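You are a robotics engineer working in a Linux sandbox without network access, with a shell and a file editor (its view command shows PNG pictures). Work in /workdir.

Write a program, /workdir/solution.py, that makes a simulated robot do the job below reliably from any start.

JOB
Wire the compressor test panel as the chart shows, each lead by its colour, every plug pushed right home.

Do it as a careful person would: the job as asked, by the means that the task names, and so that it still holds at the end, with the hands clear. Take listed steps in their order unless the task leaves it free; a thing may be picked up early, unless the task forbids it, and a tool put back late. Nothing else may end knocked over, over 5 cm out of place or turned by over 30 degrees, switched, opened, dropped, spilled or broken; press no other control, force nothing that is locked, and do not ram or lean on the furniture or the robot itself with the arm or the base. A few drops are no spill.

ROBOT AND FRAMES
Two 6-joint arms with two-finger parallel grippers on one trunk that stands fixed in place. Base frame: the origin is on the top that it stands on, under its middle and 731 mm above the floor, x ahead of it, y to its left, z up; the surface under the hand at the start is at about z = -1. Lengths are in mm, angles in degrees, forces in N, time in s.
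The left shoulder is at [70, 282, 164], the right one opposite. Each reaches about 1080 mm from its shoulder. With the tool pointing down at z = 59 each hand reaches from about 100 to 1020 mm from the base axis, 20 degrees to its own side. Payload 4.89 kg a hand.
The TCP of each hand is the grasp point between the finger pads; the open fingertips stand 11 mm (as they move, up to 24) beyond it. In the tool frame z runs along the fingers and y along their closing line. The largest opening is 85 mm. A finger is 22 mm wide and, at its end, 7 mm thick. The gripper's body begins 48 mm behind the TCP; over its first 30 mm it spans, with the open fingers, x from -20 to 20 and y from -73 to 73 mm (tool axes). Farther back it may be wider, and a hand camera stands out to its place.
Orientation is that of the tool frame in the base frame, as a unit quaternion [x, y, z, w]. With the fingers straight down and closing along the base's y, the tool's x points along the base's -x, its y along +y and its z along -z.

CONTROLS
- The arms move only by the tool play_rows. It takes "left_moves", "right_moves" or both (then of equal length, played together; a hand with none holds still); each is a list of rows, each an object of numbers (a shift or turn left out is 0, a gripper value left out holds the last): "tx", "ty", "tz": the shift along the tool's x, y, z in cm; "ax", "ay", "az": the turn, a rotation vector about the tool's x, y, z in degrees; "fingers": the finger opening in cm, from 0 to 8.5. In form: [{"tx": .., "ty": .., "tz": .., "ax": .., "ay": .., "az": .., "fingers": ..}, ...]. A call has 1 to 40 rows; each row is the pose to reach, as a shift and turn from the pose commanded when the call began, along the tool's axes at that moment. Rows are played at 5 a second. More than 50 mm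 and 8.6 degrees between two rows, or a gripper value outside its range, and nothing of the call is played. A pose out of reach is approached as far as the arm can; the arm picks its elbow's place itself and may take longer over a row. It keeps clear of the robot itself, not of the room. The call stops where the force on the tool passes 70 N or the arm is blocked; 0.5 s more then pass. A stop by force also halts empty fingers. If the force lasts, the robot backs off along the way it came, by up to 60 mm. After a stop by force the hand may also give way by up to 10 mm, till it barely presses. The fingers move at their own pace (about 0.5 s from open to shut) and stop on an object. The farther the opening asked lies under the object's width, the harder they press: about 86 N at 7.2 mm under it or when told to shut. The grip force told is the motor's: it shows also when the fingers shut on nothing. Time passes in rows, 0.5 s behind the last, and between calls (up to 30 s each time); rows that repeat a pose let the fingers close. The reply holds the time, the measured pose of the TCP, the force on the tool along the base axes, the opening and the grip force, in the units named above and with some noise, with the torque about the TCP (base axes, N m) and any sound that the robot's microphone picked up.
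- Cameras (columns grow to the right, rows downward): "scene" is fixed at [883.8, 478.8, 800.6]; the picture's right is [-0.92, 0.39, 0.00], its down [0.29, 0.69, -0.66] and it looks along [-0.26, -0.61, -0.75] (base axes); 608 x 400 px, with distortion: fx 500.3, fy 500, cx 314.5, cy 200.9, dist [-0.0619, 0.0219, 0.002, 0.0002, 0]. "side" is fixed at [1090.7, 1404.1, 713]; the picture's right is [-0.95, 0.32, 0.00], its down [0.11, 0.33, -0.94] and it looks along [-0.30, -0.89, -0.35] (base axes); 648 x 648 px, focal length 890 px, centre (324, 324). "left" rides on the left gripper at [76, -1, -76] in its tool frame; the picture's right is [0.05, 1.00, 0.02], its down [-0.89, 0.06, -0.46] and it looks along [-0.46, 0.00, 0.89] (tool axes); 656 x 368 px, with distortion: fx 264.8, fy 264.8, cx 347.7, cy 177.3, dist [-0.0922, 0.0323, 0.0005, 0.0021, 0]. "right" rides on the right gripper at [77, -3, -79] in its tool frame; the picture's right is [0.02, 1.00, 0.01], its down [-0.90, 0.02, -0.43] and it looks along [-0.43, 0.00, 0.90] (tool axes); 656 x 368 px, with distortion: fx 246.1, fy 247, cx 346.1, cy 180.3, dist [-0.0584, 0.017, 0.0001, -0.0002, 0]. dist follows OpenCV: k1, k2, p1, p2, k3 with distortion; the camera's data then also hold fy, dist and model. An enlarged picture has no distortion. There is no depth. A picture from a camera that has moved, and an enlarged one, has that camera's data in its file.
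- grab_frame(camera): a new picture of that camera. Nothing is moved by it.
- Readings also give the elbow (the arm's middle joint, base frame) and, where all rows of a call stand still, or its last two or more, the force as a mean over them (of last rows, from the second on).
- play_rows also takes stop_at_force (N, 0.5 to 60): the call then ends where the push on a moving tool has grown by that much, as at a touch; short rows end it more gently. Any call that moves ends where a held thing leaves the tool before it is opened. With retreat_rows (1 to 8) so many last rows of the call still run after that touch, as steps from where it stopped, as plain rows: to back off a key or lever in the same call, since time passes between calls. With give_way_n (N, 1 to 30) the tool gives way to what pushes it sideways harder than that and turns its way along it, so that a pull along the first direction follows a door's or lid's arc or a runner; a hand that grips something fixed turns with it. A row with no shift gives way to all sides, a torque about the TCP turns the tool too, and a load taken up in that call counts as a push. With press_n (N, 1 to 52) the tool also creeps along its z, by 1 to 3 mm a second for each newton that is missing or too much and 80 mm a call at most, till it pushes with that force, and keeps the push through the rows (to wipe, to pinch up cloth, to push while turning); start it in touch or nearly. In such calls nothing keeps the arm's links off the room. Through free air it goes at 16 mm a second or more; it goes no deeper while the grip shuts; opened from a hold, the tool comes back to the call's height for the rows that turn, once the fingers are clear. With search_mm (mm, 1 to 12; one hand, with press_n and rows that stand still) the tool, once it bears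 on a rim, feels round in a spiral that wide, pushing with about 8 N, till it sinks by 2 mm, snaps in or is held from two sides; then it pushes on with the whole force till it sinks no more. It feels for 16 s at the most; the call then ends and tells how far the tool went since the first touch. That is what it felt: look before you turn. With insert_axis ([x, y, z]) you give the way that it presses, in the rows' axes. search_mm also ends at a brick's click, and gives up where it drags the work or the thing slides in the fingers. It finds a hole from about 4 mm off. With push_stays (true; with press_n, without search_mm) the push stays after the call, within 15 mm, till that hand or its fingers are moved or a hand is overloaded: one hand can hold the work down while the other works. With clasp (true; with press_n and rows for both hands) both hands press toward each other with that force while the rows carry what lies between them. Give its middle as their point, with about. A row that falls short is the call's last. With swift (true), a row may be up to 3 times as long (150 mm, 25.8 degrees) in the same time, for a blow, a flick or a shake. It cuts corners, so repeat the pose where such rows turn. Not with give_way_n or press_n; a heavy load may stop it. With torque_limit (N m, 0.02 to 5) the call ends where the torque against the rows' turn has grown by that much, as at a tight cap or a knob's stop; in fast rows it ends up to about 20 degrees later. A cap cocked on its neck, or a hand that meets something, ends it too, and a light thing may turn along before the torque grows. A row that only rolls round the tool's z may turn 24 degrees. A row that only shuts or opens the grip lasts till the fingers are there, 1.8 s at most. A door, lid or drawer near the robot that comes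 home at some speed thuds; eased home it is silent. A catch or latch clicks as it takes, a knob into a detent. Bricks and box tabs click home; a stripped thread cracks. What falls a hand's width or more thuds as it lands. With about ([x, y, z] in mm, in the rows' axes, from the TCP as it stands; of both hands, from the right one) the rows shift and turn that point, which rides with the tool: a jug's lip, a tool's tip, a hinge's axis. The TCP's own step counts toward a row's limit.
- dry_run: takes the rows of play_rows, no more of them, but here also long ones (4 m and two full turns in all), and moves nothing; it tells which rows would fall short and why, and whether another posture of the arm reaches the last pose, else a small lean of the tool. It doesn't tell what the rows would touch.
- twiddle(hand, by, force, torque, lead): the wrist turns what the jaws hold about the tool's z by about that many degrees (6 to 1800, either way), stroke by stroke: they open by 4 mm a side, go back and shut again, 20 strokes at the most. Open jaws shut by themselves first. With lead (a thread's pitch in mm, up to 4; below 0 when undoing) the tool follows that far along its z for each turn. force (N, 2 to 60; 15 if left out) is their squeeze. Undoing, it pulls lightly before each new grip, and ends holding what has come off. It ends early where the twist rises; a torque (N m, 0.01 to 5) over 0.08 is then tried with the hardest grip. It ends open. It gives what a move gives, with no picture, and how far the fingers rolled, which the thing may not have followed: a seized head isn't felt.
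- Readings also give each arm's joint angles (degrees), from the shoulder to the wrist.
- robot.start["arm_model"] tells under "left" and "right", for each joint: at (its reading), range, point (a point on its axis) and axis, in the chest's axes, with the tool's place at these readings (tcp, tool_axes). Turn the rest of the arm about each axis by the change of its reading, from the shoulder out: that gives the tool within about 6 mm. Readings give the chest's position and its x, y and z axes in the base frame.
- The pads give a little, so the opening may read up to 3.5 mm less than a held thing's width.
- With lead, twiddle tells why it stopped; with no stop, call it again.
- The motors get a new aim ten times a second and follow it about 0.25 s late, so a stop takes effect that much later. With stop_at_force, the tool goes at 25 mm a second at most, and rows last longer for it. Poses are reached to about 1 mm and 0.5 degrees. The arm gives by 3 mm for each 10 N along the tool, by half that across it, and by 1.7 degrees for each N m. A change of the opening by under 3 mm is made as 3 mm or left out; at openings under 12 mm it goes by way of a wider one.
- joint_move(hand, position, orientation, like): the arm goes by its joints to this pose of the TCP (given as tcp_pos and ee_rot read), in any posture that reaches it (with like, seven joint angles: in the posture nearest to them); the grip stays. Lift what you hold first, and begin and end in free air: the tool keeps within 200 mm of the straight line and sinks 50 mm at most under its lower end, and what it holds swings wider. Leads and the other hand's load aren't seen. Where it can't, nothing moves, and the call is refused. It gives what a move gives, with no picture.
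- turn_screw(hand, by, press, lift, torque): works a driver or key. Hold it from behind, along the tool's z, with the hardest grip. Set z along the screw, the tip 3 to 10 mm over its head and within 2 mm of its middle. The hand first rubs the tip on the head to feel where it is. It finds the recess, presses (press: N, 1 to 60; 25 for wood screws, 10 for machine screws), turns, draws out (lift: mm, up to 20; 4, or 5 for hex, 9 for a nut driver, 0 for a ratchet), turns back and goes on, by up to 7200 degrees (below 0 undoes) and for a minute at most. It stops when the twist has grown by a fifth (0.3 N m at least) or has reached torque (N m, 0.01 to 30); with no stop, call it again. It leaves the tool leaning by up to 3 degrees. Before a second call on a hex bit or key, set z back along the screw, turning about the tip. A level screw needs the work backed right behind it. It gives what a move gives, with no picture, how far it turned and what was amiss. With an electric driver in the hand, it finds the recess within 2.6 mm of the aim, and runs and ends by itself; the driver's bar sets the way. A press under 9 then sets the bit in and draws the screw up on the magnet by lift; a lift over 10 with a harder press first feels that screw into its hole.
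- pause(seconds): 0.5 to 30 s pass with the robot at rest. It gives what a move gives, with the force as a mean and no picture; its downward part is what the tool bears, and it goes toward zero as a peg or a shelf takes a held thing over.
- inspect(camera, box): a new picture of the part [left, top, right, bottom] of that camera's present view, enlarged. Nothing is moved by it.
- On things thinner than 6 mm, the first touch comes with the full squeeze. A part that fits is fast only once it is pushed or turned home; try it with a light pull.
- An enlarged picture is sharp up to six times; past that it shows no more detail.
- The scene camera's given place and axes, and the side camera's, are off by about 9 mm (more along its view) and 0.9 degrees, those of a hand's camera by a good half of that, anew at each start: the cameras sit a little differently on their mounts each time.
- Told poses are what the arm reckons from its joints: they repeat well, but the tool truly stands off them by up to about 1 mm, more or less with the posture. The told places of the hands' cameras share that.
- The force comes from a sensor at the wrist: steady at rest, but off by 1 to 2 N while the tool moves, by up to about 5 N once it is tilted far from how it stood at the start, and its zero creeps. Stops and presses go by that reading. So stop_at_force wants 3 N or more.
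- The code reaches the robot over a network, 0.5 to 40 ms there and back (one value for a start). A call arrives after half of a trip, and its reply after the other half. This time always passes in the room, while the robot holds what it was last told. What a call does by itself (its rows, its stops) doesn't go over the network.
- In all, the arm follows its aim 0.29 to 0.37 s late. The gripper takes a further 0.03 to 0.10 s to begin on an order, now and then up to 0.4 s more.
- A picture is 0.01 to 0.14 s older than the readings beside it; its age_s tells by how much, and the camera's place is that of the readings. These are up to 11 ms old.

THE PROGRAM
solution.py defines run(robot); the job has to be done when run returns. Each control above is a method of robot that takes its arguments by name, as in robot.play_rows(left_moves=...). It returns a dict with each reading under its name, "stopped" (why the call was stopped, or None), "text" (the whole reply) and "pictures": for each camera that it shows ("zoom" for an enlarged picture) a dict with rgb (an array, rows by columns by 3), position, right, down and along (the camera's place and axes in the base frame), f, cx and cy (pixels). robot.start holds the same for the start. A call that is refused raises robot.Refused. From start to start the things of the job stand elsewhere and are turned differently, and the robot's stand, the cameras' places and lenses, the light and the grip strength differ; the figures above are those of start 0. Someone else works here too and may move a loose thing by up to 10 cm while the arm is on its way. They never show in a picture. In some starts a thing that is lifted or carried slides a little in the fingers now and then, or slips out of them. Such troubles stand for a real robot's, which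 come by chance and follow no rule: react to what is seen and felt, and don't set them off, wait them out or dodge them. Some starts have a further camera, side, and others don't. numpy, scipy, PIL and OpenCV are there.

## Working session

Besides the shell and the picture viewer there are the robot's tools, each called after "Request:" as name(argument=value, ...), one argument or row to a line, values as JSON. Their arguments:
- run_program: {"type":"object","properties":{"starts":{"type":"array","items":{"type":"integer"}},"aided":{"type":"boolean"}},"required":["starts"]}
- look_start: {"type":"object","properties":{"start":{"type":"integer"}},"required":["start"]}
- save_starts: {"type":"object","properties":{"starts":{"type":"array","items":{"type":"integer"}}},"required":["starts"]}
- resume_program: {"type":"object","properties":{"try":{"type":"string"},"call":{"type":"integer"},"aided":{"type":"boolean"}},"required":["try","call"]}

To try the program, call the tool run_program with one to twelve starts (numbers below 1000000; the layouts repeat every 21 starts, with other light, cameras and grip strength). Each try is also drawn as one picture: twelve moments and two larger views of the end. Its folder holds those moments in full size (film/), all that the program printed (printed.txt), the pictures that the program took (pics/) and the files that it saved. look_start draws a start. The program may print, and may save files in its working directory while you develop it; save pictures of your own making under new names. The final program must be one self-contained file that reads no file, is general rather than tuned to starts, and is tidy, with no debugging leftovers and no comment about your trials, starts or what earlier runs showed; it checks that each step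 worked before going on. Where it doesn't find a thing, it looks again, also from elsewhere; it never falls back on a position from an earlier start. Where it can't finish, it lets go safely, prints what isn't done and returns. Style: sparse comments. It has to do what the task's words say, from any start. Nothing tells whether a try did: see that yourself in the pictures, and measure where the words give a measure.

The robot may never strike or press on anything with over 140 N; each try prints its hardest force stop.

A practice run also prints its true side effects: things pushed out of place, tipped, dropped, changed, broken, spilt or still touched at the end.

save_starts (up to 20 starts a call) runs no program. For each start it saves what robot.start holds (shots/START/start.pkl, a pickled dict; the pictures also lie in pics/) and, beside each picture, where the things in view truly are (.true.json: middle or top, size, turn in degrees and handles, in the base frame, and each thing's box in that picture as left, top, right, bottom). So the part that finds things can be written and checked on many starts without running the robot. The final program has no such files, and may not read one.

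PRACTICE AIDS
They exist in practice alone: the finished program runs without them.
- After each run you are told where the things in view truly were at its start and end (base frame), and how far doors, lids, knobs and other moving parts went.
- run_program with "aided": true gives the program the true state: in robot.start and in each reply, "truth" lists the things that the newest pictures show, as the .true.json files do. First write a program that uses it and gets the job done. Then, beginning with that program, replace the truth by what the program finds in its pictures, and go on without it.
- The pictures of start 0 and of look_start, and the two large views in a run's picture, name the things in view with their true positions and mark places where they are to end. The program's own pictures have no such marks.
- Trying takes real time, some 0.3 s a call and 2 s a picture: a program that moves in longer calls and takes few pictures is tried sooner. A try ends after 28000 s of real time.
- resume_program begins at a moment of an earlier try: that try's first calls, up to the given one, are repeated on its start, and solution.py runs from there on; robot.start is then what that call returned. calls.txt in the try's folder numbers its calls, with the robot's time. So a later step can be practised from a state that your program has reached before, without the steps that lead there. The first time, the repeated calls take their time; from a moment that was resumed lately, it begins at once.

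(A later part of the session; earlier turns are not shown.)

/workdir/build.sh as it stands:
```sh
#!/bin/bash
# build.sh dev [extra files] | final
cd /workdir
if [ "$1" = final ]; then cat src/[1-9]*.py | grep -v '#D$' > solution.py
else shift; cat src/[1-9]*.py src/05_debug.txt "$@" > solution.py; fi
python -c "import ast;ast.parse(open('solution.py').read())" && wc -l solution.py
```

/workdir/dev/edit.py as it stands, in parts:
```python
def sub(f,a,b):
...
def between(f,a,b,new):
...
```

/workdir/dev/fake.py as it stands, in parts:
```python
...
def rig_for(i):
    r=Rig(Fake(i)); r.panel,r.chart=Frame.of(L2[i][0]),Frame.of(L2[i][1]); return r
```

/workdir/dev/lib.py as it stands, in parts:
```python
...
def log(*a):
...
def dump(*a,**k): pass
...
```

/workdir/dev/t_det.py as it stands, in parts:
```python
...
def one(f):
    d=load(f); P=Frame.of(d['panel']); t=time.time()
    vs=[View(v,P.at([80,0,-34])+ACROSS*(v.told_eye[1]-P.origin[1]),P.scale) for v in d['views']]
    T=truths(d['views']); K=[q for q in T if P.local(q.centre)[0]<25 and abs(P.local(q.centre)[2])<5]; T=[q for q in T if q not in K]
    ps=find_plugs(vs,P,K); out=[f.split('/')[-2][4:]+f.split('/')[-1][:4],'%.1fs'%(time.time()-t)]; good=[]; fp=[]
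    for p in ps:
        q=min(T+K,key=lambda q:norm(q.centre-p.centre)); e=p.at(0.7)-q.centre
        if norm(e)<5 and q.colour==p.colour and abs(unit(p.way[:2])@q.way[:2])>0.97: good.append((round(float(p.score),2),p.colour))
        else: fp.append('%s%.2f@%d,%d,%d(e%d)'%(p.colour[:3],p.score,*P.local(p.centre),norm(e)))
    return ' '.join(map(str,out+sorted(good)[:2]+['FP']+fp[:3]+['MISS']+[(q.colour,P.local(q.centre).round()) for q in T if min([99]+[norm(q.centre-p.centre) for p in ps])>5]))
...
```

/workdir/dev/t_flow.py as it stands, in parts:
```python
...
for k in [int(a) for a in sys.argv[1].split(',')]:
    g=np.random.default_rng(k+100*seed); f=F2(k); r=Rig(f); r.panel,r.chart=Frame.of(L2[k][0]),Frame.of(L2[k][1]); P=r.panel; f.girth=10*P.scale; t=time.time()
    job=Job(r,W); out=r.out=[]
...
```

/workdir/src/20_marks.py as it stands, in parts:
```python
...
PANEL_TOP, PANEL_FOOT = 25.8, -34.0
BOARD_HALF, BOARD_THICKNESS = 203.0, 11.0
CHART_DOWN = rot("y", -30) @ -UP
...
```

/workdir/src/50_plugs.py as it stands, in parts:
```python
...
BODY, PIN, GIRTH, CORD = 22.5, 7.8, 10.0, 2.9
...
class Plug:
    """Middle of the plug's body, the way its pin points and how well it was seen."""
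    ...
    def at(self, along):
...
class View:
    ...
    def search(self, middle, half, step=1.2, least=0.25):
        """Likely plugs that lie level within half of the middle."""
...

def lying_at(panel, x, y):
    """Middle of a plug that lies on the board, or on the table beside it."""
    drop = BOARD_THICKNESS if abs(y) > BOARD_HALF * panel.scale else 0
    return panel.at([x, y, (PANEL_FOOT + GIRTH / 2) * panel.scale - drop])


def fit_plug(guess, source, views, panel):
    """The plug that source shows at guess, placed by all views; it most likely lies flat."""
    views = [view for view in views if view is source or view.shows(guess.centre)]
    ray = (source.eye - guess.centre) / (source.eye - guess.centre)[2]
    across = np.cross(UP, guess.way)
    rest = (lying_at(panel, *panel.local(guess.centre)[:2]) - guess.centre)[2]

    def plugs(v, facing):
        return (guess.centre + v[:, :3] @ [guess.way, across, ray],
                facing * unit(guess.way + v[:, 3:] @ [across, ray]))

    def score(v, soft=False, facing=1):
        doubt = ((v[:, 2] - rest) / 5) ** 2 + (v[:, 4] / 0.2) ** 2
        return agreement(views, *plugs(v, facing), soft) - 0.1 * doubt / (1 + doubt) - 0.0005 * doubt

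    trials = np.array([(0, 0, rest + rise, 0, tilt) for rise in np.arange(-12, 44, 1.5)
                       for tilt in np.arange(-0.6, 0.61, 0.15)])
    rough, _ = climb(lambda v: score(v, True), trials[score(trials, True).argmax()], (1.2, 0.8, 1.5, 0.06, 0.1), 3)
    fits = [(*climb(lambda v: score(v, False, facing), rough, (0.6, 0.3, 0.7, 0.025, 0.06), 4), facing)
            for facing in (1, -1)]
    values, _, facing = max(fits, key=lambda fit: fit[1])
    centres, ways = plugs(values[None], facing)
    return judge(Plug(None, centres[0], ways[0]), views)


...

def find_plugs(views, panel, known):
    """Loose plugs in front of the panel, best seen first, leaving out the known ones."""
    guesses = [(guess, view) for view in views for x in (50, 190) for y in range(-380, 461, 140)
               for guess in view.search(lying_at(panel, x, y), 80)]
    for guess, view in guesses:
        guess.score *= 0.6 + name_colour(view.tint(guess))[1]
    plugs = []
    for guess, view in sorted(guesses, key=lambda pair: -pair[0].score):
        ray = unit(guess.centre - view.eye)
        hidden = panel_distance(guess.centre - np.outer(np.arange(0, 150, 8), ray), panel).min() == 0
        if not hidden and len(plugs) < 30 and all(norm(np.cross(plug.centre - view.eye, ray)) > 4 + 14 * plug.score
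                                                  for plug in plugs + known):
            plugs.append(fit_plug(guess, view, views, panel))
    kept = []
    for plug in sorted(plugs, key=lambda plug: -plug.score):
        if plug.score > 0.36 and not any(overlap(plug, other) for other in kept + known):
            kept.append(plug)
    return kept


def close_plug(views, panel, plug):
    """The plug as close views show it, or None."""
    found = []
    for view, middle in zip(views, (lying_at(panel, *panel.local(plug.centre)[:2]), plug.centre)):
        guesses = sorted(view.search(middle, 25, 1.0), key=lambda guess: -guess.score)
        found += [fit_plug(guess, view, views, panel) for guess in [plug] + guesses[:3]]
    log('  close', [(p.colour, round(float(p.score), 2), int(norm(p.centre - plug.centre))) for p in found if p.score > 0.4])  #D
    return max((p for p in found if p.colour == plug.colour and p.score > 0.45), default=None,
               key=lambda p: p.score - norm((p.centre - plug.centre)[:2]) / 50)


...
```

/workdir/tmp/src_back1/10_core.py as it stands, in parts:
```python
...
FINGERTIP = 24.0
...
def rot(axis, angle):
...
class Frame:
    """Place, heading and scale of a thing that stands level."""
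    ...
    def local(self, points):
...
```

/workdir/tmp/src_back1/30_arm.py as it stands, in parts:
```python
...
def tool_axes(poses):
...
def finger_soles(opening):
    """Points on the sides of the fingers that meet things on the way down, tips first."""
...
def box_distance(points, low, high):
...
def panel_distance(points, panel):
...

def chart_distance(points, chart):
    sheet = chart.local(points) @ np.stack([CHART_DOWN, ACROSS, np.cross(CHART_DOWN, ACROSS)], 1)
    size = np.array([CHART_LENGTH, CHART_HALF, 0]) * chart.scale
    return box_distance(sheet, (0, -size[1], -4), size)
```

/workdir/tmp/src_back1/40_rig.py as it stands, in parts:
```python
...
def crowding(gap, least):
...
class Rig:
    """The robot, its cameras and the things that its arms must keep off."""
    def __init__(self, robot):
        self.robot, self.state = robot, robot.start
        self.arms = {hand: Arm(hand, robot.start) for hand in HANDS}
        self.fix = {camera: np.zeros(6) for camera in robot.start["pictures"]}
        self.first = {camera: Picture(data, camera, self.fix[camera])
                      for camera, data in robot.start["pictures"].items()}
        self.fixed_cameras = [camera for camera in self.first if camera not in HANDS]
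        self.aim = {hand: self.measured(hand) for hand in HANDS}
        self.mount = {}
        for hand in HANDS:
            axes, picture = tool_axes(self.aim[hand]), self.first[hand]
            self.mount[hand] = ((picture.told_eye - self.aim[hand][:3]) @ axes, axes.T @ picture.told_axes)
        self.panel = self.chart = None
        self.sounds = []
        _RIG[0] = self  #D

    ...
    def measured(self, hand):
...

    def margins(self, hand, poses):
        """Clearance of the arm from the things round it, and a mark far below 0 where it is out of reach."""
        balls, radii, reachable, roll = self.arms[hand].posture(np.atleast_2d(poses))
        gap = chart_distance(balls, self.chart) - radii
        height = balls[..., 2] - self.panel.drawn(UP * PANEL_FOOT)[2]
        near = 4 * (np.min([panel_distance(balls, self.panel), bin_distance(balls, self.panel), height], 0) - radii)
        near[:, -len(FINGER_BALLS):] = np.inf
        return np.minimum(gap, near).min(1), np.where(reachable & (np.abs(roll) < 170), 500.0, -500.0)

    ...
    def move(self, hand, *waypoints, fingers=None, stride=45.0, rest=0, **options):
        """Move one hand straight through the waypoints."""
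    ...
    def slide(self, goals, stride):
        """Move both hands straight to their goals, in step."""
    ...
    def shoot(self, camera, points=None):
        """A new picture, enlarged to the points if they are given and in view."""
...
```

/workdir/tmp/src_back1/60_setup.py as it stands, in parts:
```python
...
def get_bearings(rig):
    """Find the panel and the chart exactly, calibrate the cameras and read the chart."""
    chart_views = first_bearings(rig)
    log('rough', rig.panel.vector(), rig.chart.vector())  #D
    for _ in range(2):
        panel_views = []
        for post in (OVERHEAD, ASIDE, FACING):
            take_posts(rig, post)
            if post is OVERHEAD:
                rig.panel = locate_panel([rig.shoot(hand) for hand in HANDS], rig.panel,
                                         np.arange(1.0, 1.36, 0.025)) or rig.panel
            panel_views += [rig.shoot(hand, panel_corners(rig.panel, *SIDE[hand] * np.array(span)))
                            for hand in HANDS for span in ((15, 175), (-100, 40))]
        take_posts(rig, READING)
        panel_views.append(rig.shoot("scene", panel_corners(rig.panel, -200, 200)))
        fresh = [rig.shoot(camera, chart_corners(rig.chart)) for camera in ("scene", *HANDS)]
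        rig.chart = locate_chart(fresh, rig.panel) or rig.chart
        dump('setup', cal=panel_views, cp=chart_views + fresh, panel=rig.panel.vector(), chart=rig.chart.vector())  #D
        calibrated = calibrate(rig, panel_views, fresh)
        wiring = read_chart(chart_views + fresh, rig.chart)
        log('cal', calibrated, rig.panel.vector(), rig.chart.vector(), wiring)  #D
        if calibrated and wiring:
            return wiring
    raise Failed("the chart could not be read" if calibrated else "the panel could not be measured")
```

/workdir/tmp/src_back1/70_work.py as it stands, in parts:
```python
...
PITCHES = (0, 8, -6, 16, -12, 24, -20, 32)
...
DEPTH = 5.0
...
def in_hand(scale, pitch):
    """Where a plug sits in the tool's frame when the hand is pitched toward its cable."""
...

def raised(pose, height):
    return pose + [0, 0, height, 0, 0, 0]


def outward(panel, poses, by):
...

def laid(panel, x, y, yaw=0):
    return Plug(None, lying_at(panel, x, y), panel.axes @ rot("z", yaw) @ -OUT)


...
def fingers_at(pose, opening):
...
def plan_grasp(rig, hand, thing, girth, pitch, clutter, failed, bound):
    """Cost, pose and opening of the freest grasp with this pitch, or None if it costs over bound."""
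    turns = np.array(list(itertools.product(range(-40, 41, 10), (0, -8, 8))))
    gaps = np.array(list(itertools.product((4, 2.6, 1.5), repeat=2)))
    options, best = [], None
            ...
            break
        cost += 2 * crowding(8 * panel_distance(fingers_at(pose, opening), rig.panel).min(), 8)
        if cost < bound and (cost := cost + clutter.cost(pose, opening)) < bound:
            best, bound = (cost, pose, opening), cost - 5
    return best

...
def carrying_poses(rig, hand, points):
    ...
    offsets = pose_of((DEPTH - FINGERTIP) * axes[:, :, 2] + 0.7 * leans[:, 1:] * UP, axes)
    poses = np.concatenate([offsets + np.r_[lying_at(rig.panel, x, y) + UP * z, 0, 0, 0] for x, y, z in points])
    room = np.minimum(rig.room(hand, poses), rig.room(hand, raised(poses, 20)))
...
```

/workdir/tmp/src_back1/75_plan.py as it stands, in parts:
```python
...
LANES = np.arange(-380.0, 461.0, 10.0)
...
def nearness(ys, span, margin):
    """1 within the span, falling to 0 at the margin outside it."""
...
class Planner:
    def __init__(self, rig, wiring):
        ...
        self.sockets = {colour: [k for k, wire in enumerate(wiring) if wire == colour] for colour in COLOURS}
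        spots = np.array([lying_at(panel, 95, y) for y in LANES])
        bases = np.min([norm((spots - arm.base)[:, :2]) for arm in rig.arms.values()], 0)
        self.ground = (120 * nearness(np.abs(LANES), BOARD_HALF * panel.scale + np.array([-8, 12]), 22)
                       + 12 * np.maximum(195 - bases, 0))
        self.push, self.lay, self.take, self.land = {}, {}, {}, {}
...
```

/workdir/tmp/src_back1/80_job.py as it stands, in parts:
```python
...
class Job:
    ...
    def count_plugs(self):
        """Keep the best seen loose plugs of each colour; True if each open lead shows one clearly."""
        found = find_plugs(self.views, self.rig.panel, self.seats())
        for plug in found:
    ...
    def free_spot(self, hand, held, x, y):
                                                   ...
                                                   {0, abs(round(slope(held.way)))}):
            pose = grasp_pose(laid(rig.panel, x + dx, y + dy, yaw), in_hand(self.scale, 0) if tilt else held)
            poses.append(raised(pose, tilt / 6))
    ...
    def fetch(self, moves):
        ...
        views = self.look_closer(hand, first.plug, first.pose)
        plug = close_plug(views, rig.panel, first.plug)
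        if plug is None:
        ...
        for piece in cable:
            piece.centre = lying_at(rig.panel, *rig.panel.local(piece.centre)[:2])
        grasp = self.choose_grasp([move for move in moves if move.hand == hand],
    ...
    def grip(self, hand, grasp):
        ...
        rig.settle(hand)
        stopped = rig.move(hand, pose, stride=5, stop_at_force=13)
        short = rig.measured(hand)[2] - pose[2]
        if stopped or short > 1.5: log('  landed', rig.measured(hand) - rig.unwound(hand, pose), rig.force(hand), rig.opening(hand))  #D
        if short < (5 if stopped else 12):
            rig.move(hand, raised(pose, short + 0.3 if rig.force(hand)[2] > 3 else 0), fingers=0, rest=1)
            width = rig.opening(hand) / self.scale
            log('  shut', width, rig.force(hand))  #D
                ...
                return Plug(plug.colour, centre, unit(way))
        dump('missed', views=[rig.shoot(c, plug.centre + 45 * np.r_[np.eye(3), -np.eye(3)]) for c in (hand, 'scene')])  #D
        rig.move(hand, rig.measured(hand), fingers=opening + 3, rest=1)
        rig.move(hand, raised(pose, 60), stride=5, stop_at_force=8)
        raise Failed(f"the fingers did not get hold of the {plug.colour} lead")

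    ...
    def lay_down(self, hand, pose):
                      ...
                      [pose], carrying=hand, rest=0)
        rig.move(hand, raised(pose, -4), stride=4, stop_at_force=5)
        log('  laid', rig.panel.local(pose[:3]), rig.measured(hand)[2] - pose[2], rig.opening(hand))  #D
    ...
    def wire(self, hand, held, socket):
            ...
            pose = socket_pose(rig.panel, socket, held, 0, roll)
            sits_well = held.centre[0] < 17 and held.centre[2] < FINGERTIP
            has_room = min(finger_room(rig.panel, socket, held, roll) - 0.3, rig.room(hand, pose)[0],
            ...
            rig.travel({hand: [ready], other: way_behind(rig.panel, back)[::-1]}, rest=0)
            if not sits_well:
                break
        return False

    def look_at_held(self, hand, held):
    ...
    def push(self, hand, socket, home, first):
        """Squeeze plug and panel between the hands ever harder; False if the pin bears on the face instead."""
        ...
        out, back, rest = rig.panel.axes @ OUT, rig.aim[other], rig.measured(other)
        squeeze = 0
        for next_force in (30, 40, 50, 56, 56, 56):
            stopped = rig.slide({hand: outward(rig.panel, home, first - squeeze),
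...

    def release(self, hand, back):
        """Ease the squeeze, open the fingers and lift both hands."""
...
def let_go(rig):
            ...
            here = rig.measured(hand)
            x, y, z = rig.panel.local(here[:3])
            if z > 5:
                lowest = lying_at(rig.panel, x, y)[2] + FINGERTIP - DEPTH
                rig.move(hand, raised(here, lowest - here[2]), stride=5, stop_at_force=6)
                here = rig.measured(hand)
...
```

```bash
cd /workdir/dev && cat > e1.py <<'EOF'
from edit import *
import re
sub('20_marks.py','BOARD_HALF, BOARD_THICKNESS = 203.0, 11.0','BOARD_MIDDLE, BOARD_HALF, BOARD_THICKNESS = 75.0, np.array([165.0, 235.0]), 11.7')
sub('30_arm.py','''def chart_distance(''','''def mast_distance(points):
    """Distance from the leaning mast that stands between the arms."""
    return np.min([box_distance((points - [3, 0, 80]) @ rot("y", -13), (-40, -18, -80), (16, 18, 550)),
                   box_distance(points, (-100, -70, 0), (45, 70, 85)),
                   box_distance(points, (-150, 0, 100), (-55, 130, 260))], 0)


def chart_distance(''')
sub('40_rig.py','gap = chart_distance(balls, self.chart) - radii','gap = np.minimum(chart_distance(balls, self.chart), mast_distance(balls)) - radii')
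sub('40_rig.py','self.panel = self.chart = None','self.panel = self.chart = self.board = None')
sub('40_rig.py','''    def margins(''','''    def off_board(self, points):
        """How far outside the board's rim the points are, seen from above."""
        return (np.abs(self.board.local(points)[..., :2]) - BOARD_HALF).max(-1)

    def ground(self, points, margin=0):
        """Height of the board, or of the table beside it, under the points."""
        return self.board.origin[2] - BOARD_THICKNESS * (self.off_board(points) > margin)

    def margins(''')
sub('60_setup.py','''        if calibrated and wiring:
''','''        if calibrated and wiring:
            rig.board = Frame(rig.panel.at([BOARD_MIDDLE, 0, PANEL_FOOT * rig.panel.scale]), rig.panel.yaw)
''')
between('50_plugs.py','def lying_at(','def fit_plug(','''def lowered(rig, point):
    """Middle of a plug that lies on the ground under the point."""
    return np.r_[point[:2], rig.ground(point) + GIRTH / 2 * rig.panel.scale]


def lying_at(rig, x, y):
    return lowered(rig, rig.panel.at([x, y, 0]))


''')
sub('50_plugs.py','def fit_plug(guess, source, views, panel):','def fit_plug(guess, source, views, rig):')
sub('50_plugs.py','(lying_at(panel, *panel.local(guess.centre)[:2]) - guess.centre)[2]','(lowered(rig, guess.centre) - guess.centre)[2]')
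sub('50_plugs.py','def find_plugs(views, panel, known):','def find_plugs(views, rig, known):')
sub('50_plugs.py','view.search(lying_at(panel, x, y), 80)','view.search(lying_at(rig, x, y), 80)')
sub('50_plugs.py','ray), panel).min() == 0','ray), rig.panel).min() == 0')
sub('50_plugs.py','plugs.append(fit_plug(guess, view, views, panel))','plugs.append(fit_plug(guess, view, views, rig))')
sub('50_plugs.py','def close_plug(views, panel, plug):','def close_plug(views, rig, plug):')
sub('50_plugs.py','(lying_at(panel, *panel.local(plug.centre)[:2]), plug.centre)','(lowered(rig, plug.centre), plug.centre)')
sub('50_plugs.py','[fit_plug(guess, view, views, panel) for','[fit_plug(guess, view, views, rig) for')
sub('70_work.py','''def laid(panel, x, y, yaw=0):
    return Plug(None, lying_at(panel, x, y), panel.axes''','''def laid(rig, x, y, yaw=0):
    return Plug(None, lying_at(rig, x, y), rig.panel.axes''')
sub('70_work.py','lying_at(rig.panel, x, y)','lying_at(rig, x, y)')
sub('70_work.py','''        cost += 2 * crowding(8 * panel_distance(fingers_at(pose, opening), rig.panel).min(), 8)
''','''        soles = pose[:3] + finger_soles(opening) @ tool_axes(pose).T
        lift = max(np.max(rig.ground(soles, 2.5) - soles[:, 2]) + 0.5, 0)
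        pose = raised(pose, lift)
        cost += 2 * crowding(8 * panel_distance(fingers_at(pose, opening), rig.panel).min(), 8)
        cost += 15 * lift ** 2 if lift < 3 else np.inf
''')
sub('75_plan.py','lying_at(panel, 95, y)','lying_at(rig, 95, y)')
sub('75_plan.py','''(120 * nearness(np.abs(LANES), BOARD_HALF * panel.scale + np.array([-8, 12]), 22)
                       + 12 * np.maximum(195 - bases, 0))''','''140 * nearness(rig.off_board(spots), (-5, 20), 25) + 12 * np.maximum(195 - bases, 0)''')
sub('75_plan.py','laid(panel, x','laid(rig, x')
sub('80_job.py','find_plugs(self.views, self.rig.panel,','find_plugs(self.views, self.rig,')
sub('80_job.py','laid(rig.panel, x','laid(rig, x')
sub('80_job.py','close_plug(views, rig.panel,','close_plug(views, rig,')
sub('80_job.py','lying_at(rig.panel, *rig.panel.local(piece.centre)[:2])','lowered(rig, piece.centre)')
sub('80_job.py','''            x, y, z = rig.panel.local(here[:3])
            if z > 5:
                lowest = lying_at(rig.panel, x, y)[2] + FINGERTIP - DEPTH
''','''            if here[2] > rig.panel.origin[2] + 5:
                lowest = lowered(rig, here[:3])[2] + FINGERTIP - DEPTH
''')
sub('80_job.py','''        stopped = rig.move(hand, pose, stride=5, stop_at_force=13)
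''','''        stopped = rig.move(hand, *[raised(pose, height) for height in (12, 9, 6, 3, 0)], stride=5, stop_at_force=8)
''')
sub('80_job.py','''        if short < (5 if stopped else 12):
            rig.move(hand, raised(pose, short + 0.3 if rig.force(hand)[2] > 3 else 0), fingers=0, rest=1)
''','''        landed = stopped or rig.force(hand)[2] > 3
        if short < (4 if landed else 12):
            rig.move(hand, raised(pose, short + 0.3 if landed else 0), fingers=0, rest=1)
''')
sub('80_job.py','''        dump('missed', views=[rig.shoot(c, plug.centre + 45 * np.r_[np.eye(3), -np.eye(3)]) for c in (hand, 'scene')])  #D
        rig.move(hand, rig.measured(hand), fingers=opening + 3, rest=1)
''','''            dump('missed', views=[rig.shoot(c, plug.centre + 45 * np.r_[np.eye(3), -np.eye(3)]) for c in (hand, 'scene')])  #D
            rig.move(hand, raised(rig.measured(hand), 0.5), fingers=opening + 3, rest=1)
        else: dump('blocked', views=[rig.shoot(c, plug.centre + 45 * np.r_[np.eye(3), -np.eye(3)]) for c in (hand, 'scene')])  #D
''')
sub('80_job.py','rig.move(hand, raised(pose, -4), stride=4, stop_at_force=5)','rig.move(hand, pose, stride=3.5, stop_at_force=5)')
sub('80_job.py','sits_well = held.centre[0] < 17 and held.centre[2] < FINGERTIP','sits_well = firmly(held, self.scale)')
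sub('70_work.py','''def raised(''','''def firmly(held, scale):
    """Whether enough of the plug's body lies between the pads for a push."""
    x, _, z = held.at(np.linspace(-0.5, 0.5, 21) * BODY * scale).T
    return np.mean((np.abs(x) < 11) & (z < FINGERTIP)) > 0.25


def raised(''')
sub('80_job.py','''            if not sits_well:
                break
        return False
''','''            if not (sits_well and backed):
                break
        self.planner.push[hand][socket] += 100
        return False
''')
between('80_job.py','        squeeze = 0\n','    def release(','''        squeeze, brace = 0, 1
        for next_force in (30, 40, 50, 56, 60, 60, 60):
            stopped = rig.slide({hand: outward(rig.panel, home, first - squeeze),
                                 other: outward(rig.panel, back, brace)}, 2.5)
            yielded = (rest - rig.measured(other))[:3] @ out
            gap, force = (rig.measured(hand) - home)[:3] @ out + yielded, rig.force(hand) @ out
            log('  push', squeeze, gap, (rig.measured(hand) - home)[:3] @ rig.panel.axes, rig.force(hand) @ rig.panel.axes, rig.force(other) @ rig.panel.axes)  #D
            if any("snap" in sound for sound in rig.sounds[heard:]):
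                self.home.add(socket)
                break
            if gap > PIN * self.scale - 2.5 and force > 18:
                return False
            if stopped or force > 57 or gap < -6:
                break
            step = np.clip(0.25 * (next_force - force), 0.5, 6)
            squeeze, brace = squeeze + step, brace + 0.6 * step + np.clip(yielded, -1, 1)
        return True

''')
EOF
python e1.py && sed -i 's/laid(P,/laid(r,/; s/P=r.panel; f.girth/P=r.panel; r.board=Frame(P.at([75,0,-34*P.scale]),P.yaw); f.girth/' t_flow.py && sed -i 's/r.panel,r.chart=Frame.of(L2\[i\]\[0\]),Frame.of(L2\[i\]\[1\]); return r/r.panel,r.chart=Frame.of(L2[i][0]),Frame.of(L2[i][1]); r.board=shim(r.panel).board; return r/' fake.py && cat >> lib.py <<'EOF'
def shim(P):
    r=Rig.__new__(Rig); r.panel=P; r.board=Frame(P.at([75,0,-34*P.scale]),P.yaw); return r
EOF
sed -i 's/find_plugs(vs,P,K)/find_plugs(vs,shim(P),K)/' t_det.py; sed -i 's/us,P)/us,shim(P))/' t_tint.py; cd .. && ./build.sh dev && cd dev && python -c "
from lib import *
for p in PITCHES:
    h=in_hand(1.1,p); x,_,z=h.at(np.linspace(-.5,.5,21)*BODY*1.1).T; print(p,h.centre,np.mean((abs(x)<11)&(z<24)))
" && (timeout 500 python t_flow.py 6,5,12,8 > /tmp/f1.txt 2>&1 & timeout 500 python t_flow.py 6,18,15,0 1 > /tmp/f2.txt 2>&1; wait; cat /tmp/f1.txt /tmp/f2.txt | cut -c1-700); python t_back.py 5,6,8,18
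```

```text
2003 solution.py
0 [ 6.62  0.   19.  ] 0.6666666666666666
8 [ 4.96  0.   21.19] 0.7142857142857143
-6 [ 8.8  0.  19.2] 0.5714285714285714
16 [ 3.14  0.   22.85] 0.6666666666666666
-12 [10.83  0.   18.92] 0.5238095238095238
24 [ 2.2  0.  24.4] 0.47619047619047616
-20 [13.19  0.   17.88] 0.42857142857142855
32 [ 0.79  0.   25.47] 0.38095238095238093
  attempts 132
6 cpu 32 sim 365 whi/l>270 blu/l>-290 red/lR red/rT2A bla/lC bla/rT1 yel/lS yel/rHERM blu/lT2B blu/rCOM whi/rFAN whi/rM
  attempts 157
5 cpu 36 sim 378 whi/l>280 blu/l>-280 red/lR red/rT2A bla/lC bla/lT1 yel/rS yel/rHERM blu/lT2B blu/rCOM whi/rFAN whi/rM
12 cpu 36 sim 342 whi/l>460 blu/l>360 red/lR red/lT2A bla/lC bla/lT1 yel/lS yel/lHERM blu/lT2B blu/lCOM whi/lFAN whi/lM
8 cpu 34 sim 357 whi/l>-300 blu/l>250 red/rT2A red/rR bla/rC bla/rT1 yel/rS yel/lHERM blu/rT2B blu/rCOM whi/lFAN whi/rM
  attempts 132
6 cpu 35 sim 360 whi/l>270 blu/l>-290 red/lR red/rT2A bla/lC bla/rT1 yel/lS yel/rHERM blu/lT2B blu/rCOM whi/rFAN whi/rM
18 cpu 35 sim 359 bla/l>-290 yel/l>-220 !['wire', 'back_panel', 'travel'][  19 -500   73  500   28] !['wire', 'insert', 'move'][  23 -500   72  500   29] !['wire', 'release'][  19 -500   73  500   29] whi/rM whi/rFAN blu/lCOM blu/rT2B yel/lHERM yel/rS red/lT2A red/lR bla/lT1 bla/lC
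15 cpu 34 sim 376 whi/l>460 blu/l>350 red/l>-80 red/lR red/lT2A bla/lC bla/lT1 yel/lS yel/lHERM blu/lT2B blu/lCOM whi/lFAN whi/lM
0 cpu 33 sim 352 whi/l>460 blu/l>330 red/lR red/lT2A bla/lC bla/rT1 yel/rS yel/lHERM blu/lT2B blu/lCOM whi/lFAN whi/rM
 5 l  256  241  218  143  132  129  130  138  143  288 r  339  253  214  147  124  129  122  122  114  115 17
 6 l  217  193  161  140  128  123  116  116  154  247 r  335  264  204  133  120  126   94   90   93  115 16
 8 l  244  176  161  136  130  129  112  114  132  294 r  188  161  136  125  122  121  125  114  119  121 19
18 l  211  210  212  140  132  132  130  134  257  inf r  282  223  195  142  119  132  133  137  125  174 19
```

```bash
cd /workdir && ./build.sh dev
```

```text
2003 solution.py
```

Request:
run_program(
  starts=[45,49,52,53,56,60],
  aided=true,
)

```text
start 45: the program ran to its end; ended at 545 s after 298 calls; force stops 0; side effects: none; picture: runs/027_start45/film.png
truly, at the start (base frame, mm): black test lead middle [610.0, 108.0, 9.0]; black bullet plug middle [551.0, 68.0, 13.0], turned 97.0 degrees; black bullet plug middle [482.0, 123.0, 13.0], turned 88.0 degrees; red test lead middle [637.0, -209.0, 9.0]; red bullet plug middle [593.0, -166.0, 13.0], turned 29.0 degrees; red bullet plug middle [533.0, -212.0, 13.0], turned 50.0 degrees; yellow test lead middle [566.0, 242.0, 6.0]; yellow bullet plug middle [522.0, 166.0, 13.0], turned 117.0 degrees; yellow bullet plug middle [490.0, 171.0, 13.0], turned 156.0 degrees; blue test lead middle [616.0, -27.0, 10.0]; blue bullet plug middle [589.0, -107.0, 13.0], turned 137.0 degrees; blue bullet plug middle [545.0, -113.0, 13.0], turned 152.0 degrees; white test lead middle [592.0, -15.0, 9.0]; white bullet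 plug middle [503.0, -45.0, 13.0], turned 51.0 degrees; white bullet plug middle [501.0, -2.0, 13.0], turned 120.0 degrees; compressor test panel middle [433.0, -31.0, 44.0], turned 102.0 degrees
truly, at the end (base frame, mm): black test lead middle [592.0, -136.0, 33.0]; black bullet plug middle [499.0, -82.0, 49.0], turned 104.0 degrees; black bullet plug middle [526.0, -205.0, 49.0], turned 103.0 degrees; red test lead middle [594.0, -100.0, 33.0]; red bullet plug middle [492.0, -47.0, 49.0], turned 102.0 degrees; red bullet plug middle [519.0, -170.0, 49.0], turned -78.0 degrees; yellow test lead middle [571.0, -33.0, 32.0]; yellow bullet plug middle [473.0, 41.0, 49.0], turned 102.0 degrees; yellow bullet plug middle [511.0, -136.0, 49.0], turned 108.0 degrees; blue test lead middle [564.0, 58.0, 27.0]; blue bullet plug middle [484.0, -13.0, 49.0], turned 102.0 degrees; blue bullet plug middle [465.0, 76.0, 49.0], turned 102.0 degrees; white test lead middle [539.0, 172.0, 28.0]; white bullet plug middle [458.0, 111.0, 49.0], turned 102.0 degrees; white bullet plug middle [447.0, 165.0, 49.0], turned 102.0 degrees; compressor test panel middle [433.0, -32.0, 44.0], turned 102.0 degrees
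All plugs are home.

start 49: the program ran to its end; ended at 1100 s after 641 calls; force stops 3, the hardest at 70 N; side effects: test panel tipped; test panel was pushed out of place; panel yellow lead is still touched; panel blue lead is still touched; picture: runs/027_start49/film.png
truly, at the start (base frame, mm): black test lead middle [585.0, 82.0, 7.0]; black bullet plug middle [531.0, 25.0, 10.0], turned 66.0 degrees; black bullet plug middle [471.0, 91.0, 10.0], turned 84.0 degrees; red test lead middle [658.0, -213.0, 8.0]; red bullet plug middle [576.0, -220.0, 10.0], turned 96.0 degrees; red bullet plug middle [562.0, -249.0, 10.0], turned 100.0 degrees; yellow test lead middle [576.0, 111.0, 7.0]; yellow bullet plug middle [499.0, 64.0, 10.0], turned 94.0 degrees; yellow bullet plug middle [475.0, 165.0, 10.0], turned 54.0 degrees; blue test lead middle [608.0, -134.0, 7.0]; blue bullet plug middle [511.0, -196.0, 10.0], turned 120.0 degrees; blue bullet plug middle [547.0, -138.0, 10.0], turned 166.0 degrees; white test lead middle [602.0, -69.0, 8.0]; white bullet plug middle [504.0, -105.0, 10.0], turned 117.0 degrees; white bullet plug middle [512.0, -46.0, 10.0], turned 96.0 degrees; blue shirt middle [438.0, -556.0, 39.0], its own corners (two of the hem, then the upper outer ends) [[409.0, -466.0, -1.0], [459.0, -562.0, -3.0], [295.0, -507.0, 8.0], [481.0, -475.0, -3.0]], the middle of its top edge [432.0, -671.0, 0.0], 12% lying open
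truly, at the end (base frame, mm): black test lead middle [421.0, -251.0, 271.0]; black bullet plug middle [347.0, -221.0, 194.0], turned -6.0 degrees; black bullet plug middle [459.0, -215.0, 183.0], turned 27.0 degrees; red test lead middle [451.0, -253.0, 265.0]; red bullet plug middle [379.0, -219.0, 191.0], turned 34.0 degrees; red bullet plug middle [491.0, -214.0, 180.0], turned 37.0 degrees; yellow test lead middle [499.0, -209.0, 273.0]; yellow bullet plug middle [570.0, -210.0, 170.0], turned -172.0 degrees; yellow bullet plug middle [413.0, -218.0, 191.0], turned -2.0 degrees; blue test lead middle [551.0, -213.0, 244.0]; blue bullet plug middle [522.0, -212.0, 175.0], turned 20.0 degrees; blue bullet plug middle [603.0, -208.0, 166.0], turned -46.0 degrees; white test lead middle [540.0, 308.0, -4.0]; white bullet plug middle [442.0, 297.0, -1.0], turned 97.0 degrees; white bullet plug middle [477.0, 250.0, -2.0], turned 142.0 degrees; compressor test panel middle [510.0, -217.0, 127.0], turned 3.0 degrees
Trying again: a lead is still in the fingers
Trying again: the panel was lost from sight
Trying again: the panel was lost from sight
Trying again: the panel was lost from sight
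Trying again: the panel was lost from sight
Trying again: the panel was lost from sight
Trying again: the panel was lost from sight
Trying again: the panel was lost from sight
Trying again: the panel was lost from sight
Trying again: the panel was lost from sight
Trying again: the panel was lost from sight
Trying again: the panel was lost from sight
Stopped: the panel was lost from sight
Not wired: FAN, M

start 52: the program ran to its end; ended at 561 s after 306 calls; force stops 0; side effects: none; picture: runs/027_start52/film.png
truly, at the start (base frame, mm): black test lead middle [542.0, 96.0, 7.0]; black bullet plug middle [467.0, 26.0, 10.0], turned 134.0 degrees; black bullet plug middle [458.0, 64.0, 10.0], turned 135.0 degrees; red test lead middle [676.0, -187.0, 7.0]; red bullet plug middle [617.0, -238.0, 10.0], turned 95.0 degrees; red bullet plug middle [558.0, -195.0, 10.0], turned 106.0 degrees; yellow test lead middle [569.0, 200.0, 7.0]; yellow bullet plug middle [479.0, 148.0, 10.0], turned 119.0 degrees; yellow bullet plug middle [484.0, 176.0, 10.0], turned 114.0 degrees; blue test lead middle [654.0, -137.0, 9.0]; blue bullet plug middle [566.0, -173.0, 10.0], turned 95.0 degrees; blue bullet plug middle [551.0, -101.0, 10.0], turned 73.0 degrees; white test lead middle [603.0, 44.0, 7.0]; white bullet plug middle [535.0, -39.0, 10.0], turned 138.0 degrees; white bullet plug middle [520.0, 18.0, 10.0], turned 141.0 degrees; blue shirt middle [446.0, -543.0, 40.0], its own corners (two of the hem, then the upper outer ends) [[416.0, -454.0, 0.0], [467.0, -550.0, -2.0], [302.0, -495.0, 9.0], [488.0, -463.0, -2.0]], the middle of its top edge [440.0, -658.0, 2.0], 12% lying open
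truly, at the end (base frame, mm): black test lead middle [587.0, -128.0, 23.0]; black bullet plug middle [517.0, -209.0, 43.0], turned 107.0 degrees; black bullet plug middle [485.0, -101.0, 43.0], turned 107.0 degrees; red test lead middle [567.0, -106.0, 24.0]; red bullet plug middle [476.0, -71.0, 43.0], turned 105.0 degrees; red bullet plug middle [508.0, -178.0, 43.0], turned 108.0 degrees; yellow test lead middle [554.0, -44.0, 29.0]; yellow bullet plug middle [453.0, 7.0, 43.0], turned -70.0 degrees; yellow bullet plug middle [499.0, -148.0, 43.0], turned 107.0 degrees; blue test lead middle [544.0, 23.0, 21.0]; blue bullet plug middle [467.0, -40.0, 43.0], turned 106.0 degrees; blue bullet plug middle [444.0, 38.0, 43.0], turned 106.0 degrees; white test lead middle [512.0, 113.0, 23.0]; white bullet plug middle [421.0, 116.0, 44.0], turned 108.0 degrees; white bullet plug middle [436.0, 68.0, 43.0], turned 107.0 degrees; compressor test panel middle [422.0, -60.0, 38.0], turned 106.0 degrees
All plugs are home.

start 53: the program ran to its end; ended at 637 s after 328 calls; force stops 0; side effects: none; picture: runs/027_start53/film.png
truly, at the start (base frame, mm): black test lead middle [598.0, 47.0, 16.0]; black bullet plug middle [527.0, -19.0, 17.0], turned 124.0 degrees; black bullet plug middle [503.0, 22.0, 17.0], turned 98.0 degrees; red test lead middle [576.0, -345.0, 11.0]; red bullet plug middle [471.0, -310.0, 17.0], turned 65.0 degrees; red bullet plug middle [525.0, -283.0, 17.0], turned 35.0 degrees; yellow test lead middle [602.0, 73.0, 14.0]; yellow bullet plug middle [539.0, 81.0, 17.0], turned 45.0 degrees; yellow bullet plug middle [508.0, 53.0, 17.0], turned 103.0 degrees; blue test lead middle [597.0, -186.0, 16.0];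 blue bullet plug middle [519.0, -192.0, 18.0], turned 65.0 degrees; blue bullet plug middle [502.0, -216.0, 17.0], turned 109.0 degrees; white test lead middle [558.0, -125.0, 14.0]; white bullet plug middle [461.0, -93.0, 17.0], turned 41.0 degrees; white bullet plug middle [488.0, -85.0, 17.0], turned 91.0 degrees; compressor test panel middle [392.0, -110.0, 44.0], turned 91.0 degrees
truly, at the end (base frame, mm): black test lead middle [519.0, -216.0, 34.0]; black bullet plug middle [440.0, -164.0, 49.0], turned 91.0 degrees; black bullet plug middle [443.0, -274.0, 49.0], turned 92.0 degrees; red test lead middle [530.0, -178.0, 28.0]; red bullet plug middle [442.0, -243.0, 48.0], turned 93.0 degrees; red bullet plug middle [439.0, -133.0, 49.0], turned 90.0 degrees; yellow test lead middle [492.0, -151.0, 41.0]; yellow bullet plug middle [441.0, -212.0, 49.0], turned -87.0 degrees; yellow bullet plug middle [438.0, -54.0, 49.0], turned 90.0 degrees; blue test lead middle [529.0, -72.0, 30.0]; blue bullet plug middle [437.0, -22.0, 49.0], turned -89.0 degrees; blue bullet plug middle [439.0, -102.0, 48.0], turned -90.0 degrees; white test lead middle [527.0, 28.0, 28.0]; white bullet plug middle [436.0, 9.0, 49.0], turned 91.0 degrees; white bullet plug middle [435.0, 57.0, 49.0], turned 90.0 degrees; compressor test panel middle [391.0, -110.0, 44.0], turned 91.0 degrees
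Trying again: the blue lead is caught
All plugs are home.

start 56: the program ran to its end; ended at 864 s after 484 calls; force stops 1, the hardest at 94 N; side effects: none; picture: runs/027_start56/film.png
truly, at the start (base frame, mm): black test lead middle [666.0, 99.0, 11.0]; black bullet plug middle [563.0, 111.0, 15.0], turned 51.0 degrees; black bullet plug middle [592.0, 154.0, 15.0], turned 64.0 degrees; red test lead middle [617.0, -123.0, 11.0]; red bullet plug middle [571.0, -174.0, 15.0], turned 96.0 degrees; red bullet plug middle [488.0, -130.0, 15.0], turned 118.0 degrees; yellow test lead middle [647.0, 198.0, 11.0]; yellow bullet plug middle [519.0, 190.0, 15.0], turned 95.0 degrees; yellow bullet plug middle [604.0, 239.0, 15.0], turned 114.0 degrees; blue test lead middle [635.0, -46.0, 11.0]; blue bullet plug middle [574.0, -71.0, 15.0], turned 79.0 degrees; blue bullet plug middle [519.0, -62.0, 15.0], turned 130.0 degrees; white test lead middle [620.0, 36.0, 11.0]; white bullet plug middle [565.0, 35.0, 15.0], turned 31.0 degrees; white bullet plug middle [509.0, 91.0, 15.0], turned 64.0 degrees; blue shirt middle [326.0, -433.0, 43.0], its own corners (two of the hem, then the upper outer ends) [[326.0, -337.0, 5.0], [345.0, -445.0, 2.0], [202.0, -342.0, 13.0], [392.0, -368.0, 2.0]], the middle of its top edge [281.0, -541.0, 5.0], 12% lying open
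truly, at the end (base frame, mm): black test lead middle [551.0, -76.0, 36.0]; black bullet plug middle [485.0, -24.0, 49.0], turned -102.0 degrees; black bullet plug middle [478.0, -143.0, 49.0], turned 87.0 degrees; red test lead middle [573.0, -58.0, 26.0]; red bullet plug middle [480.0, -109.0, 49.0], turned 86.0 degrees; red bullet plug middle [487.0, 9.0, 49.0], turned 86.0 degrees; yellow test lead middle [567.0, 0.0, 34.0]; yellow bullet plug middle [492.0, 95.0, 49.0], turned 86.0 degrees; yellow bullet plug middle [482.0, -76.0, 49.0], turned 171.0 degrees; blue test lead middle [572.0, 93.0, 28.0]; blue bullet plug middle [494.0, 128.0, 49.0], turned 86.0 degrees; blue bullet plug middle [489.0, 43.0, 49.0], turned 88.0 degrees; white test lead middle [591.0, 195.0, 29.0]; white bullet plug middle [496.0, 162.0, 49.0], turned 86.0 degrees; white bullet plug middle [499.0, 214.0, 49.0], turned 87.0 degrees; compressor test panel middle [437.0, 39.0, 44.0], turned 87.0 degrees
Trying again: the fingers did not get hold of the black lead
Trying again: the fingers did not get hold of the black lead
Trying again: the fingers did not get hold of the black lead
Trying again: the fingers did not get hold of the black lead
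Trying again: the fingers did not get hold of the black lead
Trying again: the fingers did not get hold of the black lead
Trying again: the fingers did not get hold of the black lead
All plugs are home.

start 60: the program ran to its end; ended at 586 s after 320 calls; force stops 0; side effects: none; picture: runs/027_start60/film.png
truly, at the start (base frame, mm): black test lead middle [368.0, 172.0, 7.0]; black bullet plug middle [283.0, 103.0, 10.0], turned 133.0 degrees; black bullet plug middle [275.0, 178.0, 10.0], turned 99.0 degrees; red test lead middle [530.0, -50.0, 8.0]; red bullet plug middle [452.0, -66.0, 11.0], turned 95.0 degrees; red bullet plug middle [467.0, -136.0, 10.0], turned 134.0 degrees; yellow test lead middle [247.0, 271.0, 8.0]; yellow bullet plug middle [223.0, 170.0, 11.0], turned -170.0 degrees; yellow bullet plug middle [232.0, 197.0, 10.0], turned -167.0 degrees; blue test lead middle [496.0, -48.0, 10.0]; blue bullet plug middle [398.0, -86.0, 10.0], turned 91.0 degrees; blue bullet plug middle [408.0, -45.0, 10.0], turned 112.0 degrees; white test lead middle [428.0, 97.0, 7.0]; white bullet plug middle [334.0, 43.0, 10.0], turned 133.0 degrees; white bullet plug middle [344.0, 99.0, 10.0], turned 118.0 degrees; wiring job board middle [329.0, 46.0, -2.0], turned 132.0 degrees
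truly, at the end (base frame, mm): black test lead middle [429.0, -35.0, 32.0]; black bullet plug middle [320.0, -42.0, 45.0], turned 132.0 degrees; black bullet plug middle [399.0, -129.0, 44.0], turned -69.0 degrees; red test lead middle [409.0, -6.0, 33.0]; red bullet plug middle [297.0, -18.0, 44.0], turned 132.0 degrees; red bullet plug middle [377.0, -104.0, 44.0], turned -47.0 degrees; yellow test lead middle [361.0, 34.0, 30.0]; yellow bullet plug middle [240.0, 45.0, 44.0], turned 132.0 degrees; yellow bullet plug middle [354.0, -80.0, 44.0], turned -51.0 degrees; blue test lead middle [322.0, 90.0, 30.0]; blue bullet plug middle [218.0, 69.0, 44.0], turned 133.0 degrees; blue bullet plug middle [275.0, 7.0, 44.0], turned -48.0 degrees; white test lead middle [240.0, 174.0, 23.0]; white bullet plug middle [161.0, 132.0, 44.0], turned 132.0 degrees; white bullet plug middle [196.0, 94.0, 44.0], turned 133.0 degrees; compressor test panel middle [243.0, -33.0, 39.0], turned 132.0 degrees
Trying again: the fingers did not get hold of the yellow lead
All plugs are home.
```

```bash
cd /workdir && wc -l src/* && ls runs | tail -20
```

```text
    17 src/05_debug.txt
   132 src/10_core.py
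   189 src/20_marks.py
   129 src/30_arm.py
   252 src/40_rig.py
   292 src/50_plugs.py
   167 src/60_setup.py
   220 src/70_work.py
   115 src/75_plan.py
   490 src/80_job.py
  2003 total
022_start3
023_start0
023_start2
023_start3
024_start1
024_start15
024_start5
025_start44
025_start46
025_start48
025_start50
025_start51
025_start55
026_start48
027_start45
027_start49
027_start52
027_start53
027_start56
027_start60
```

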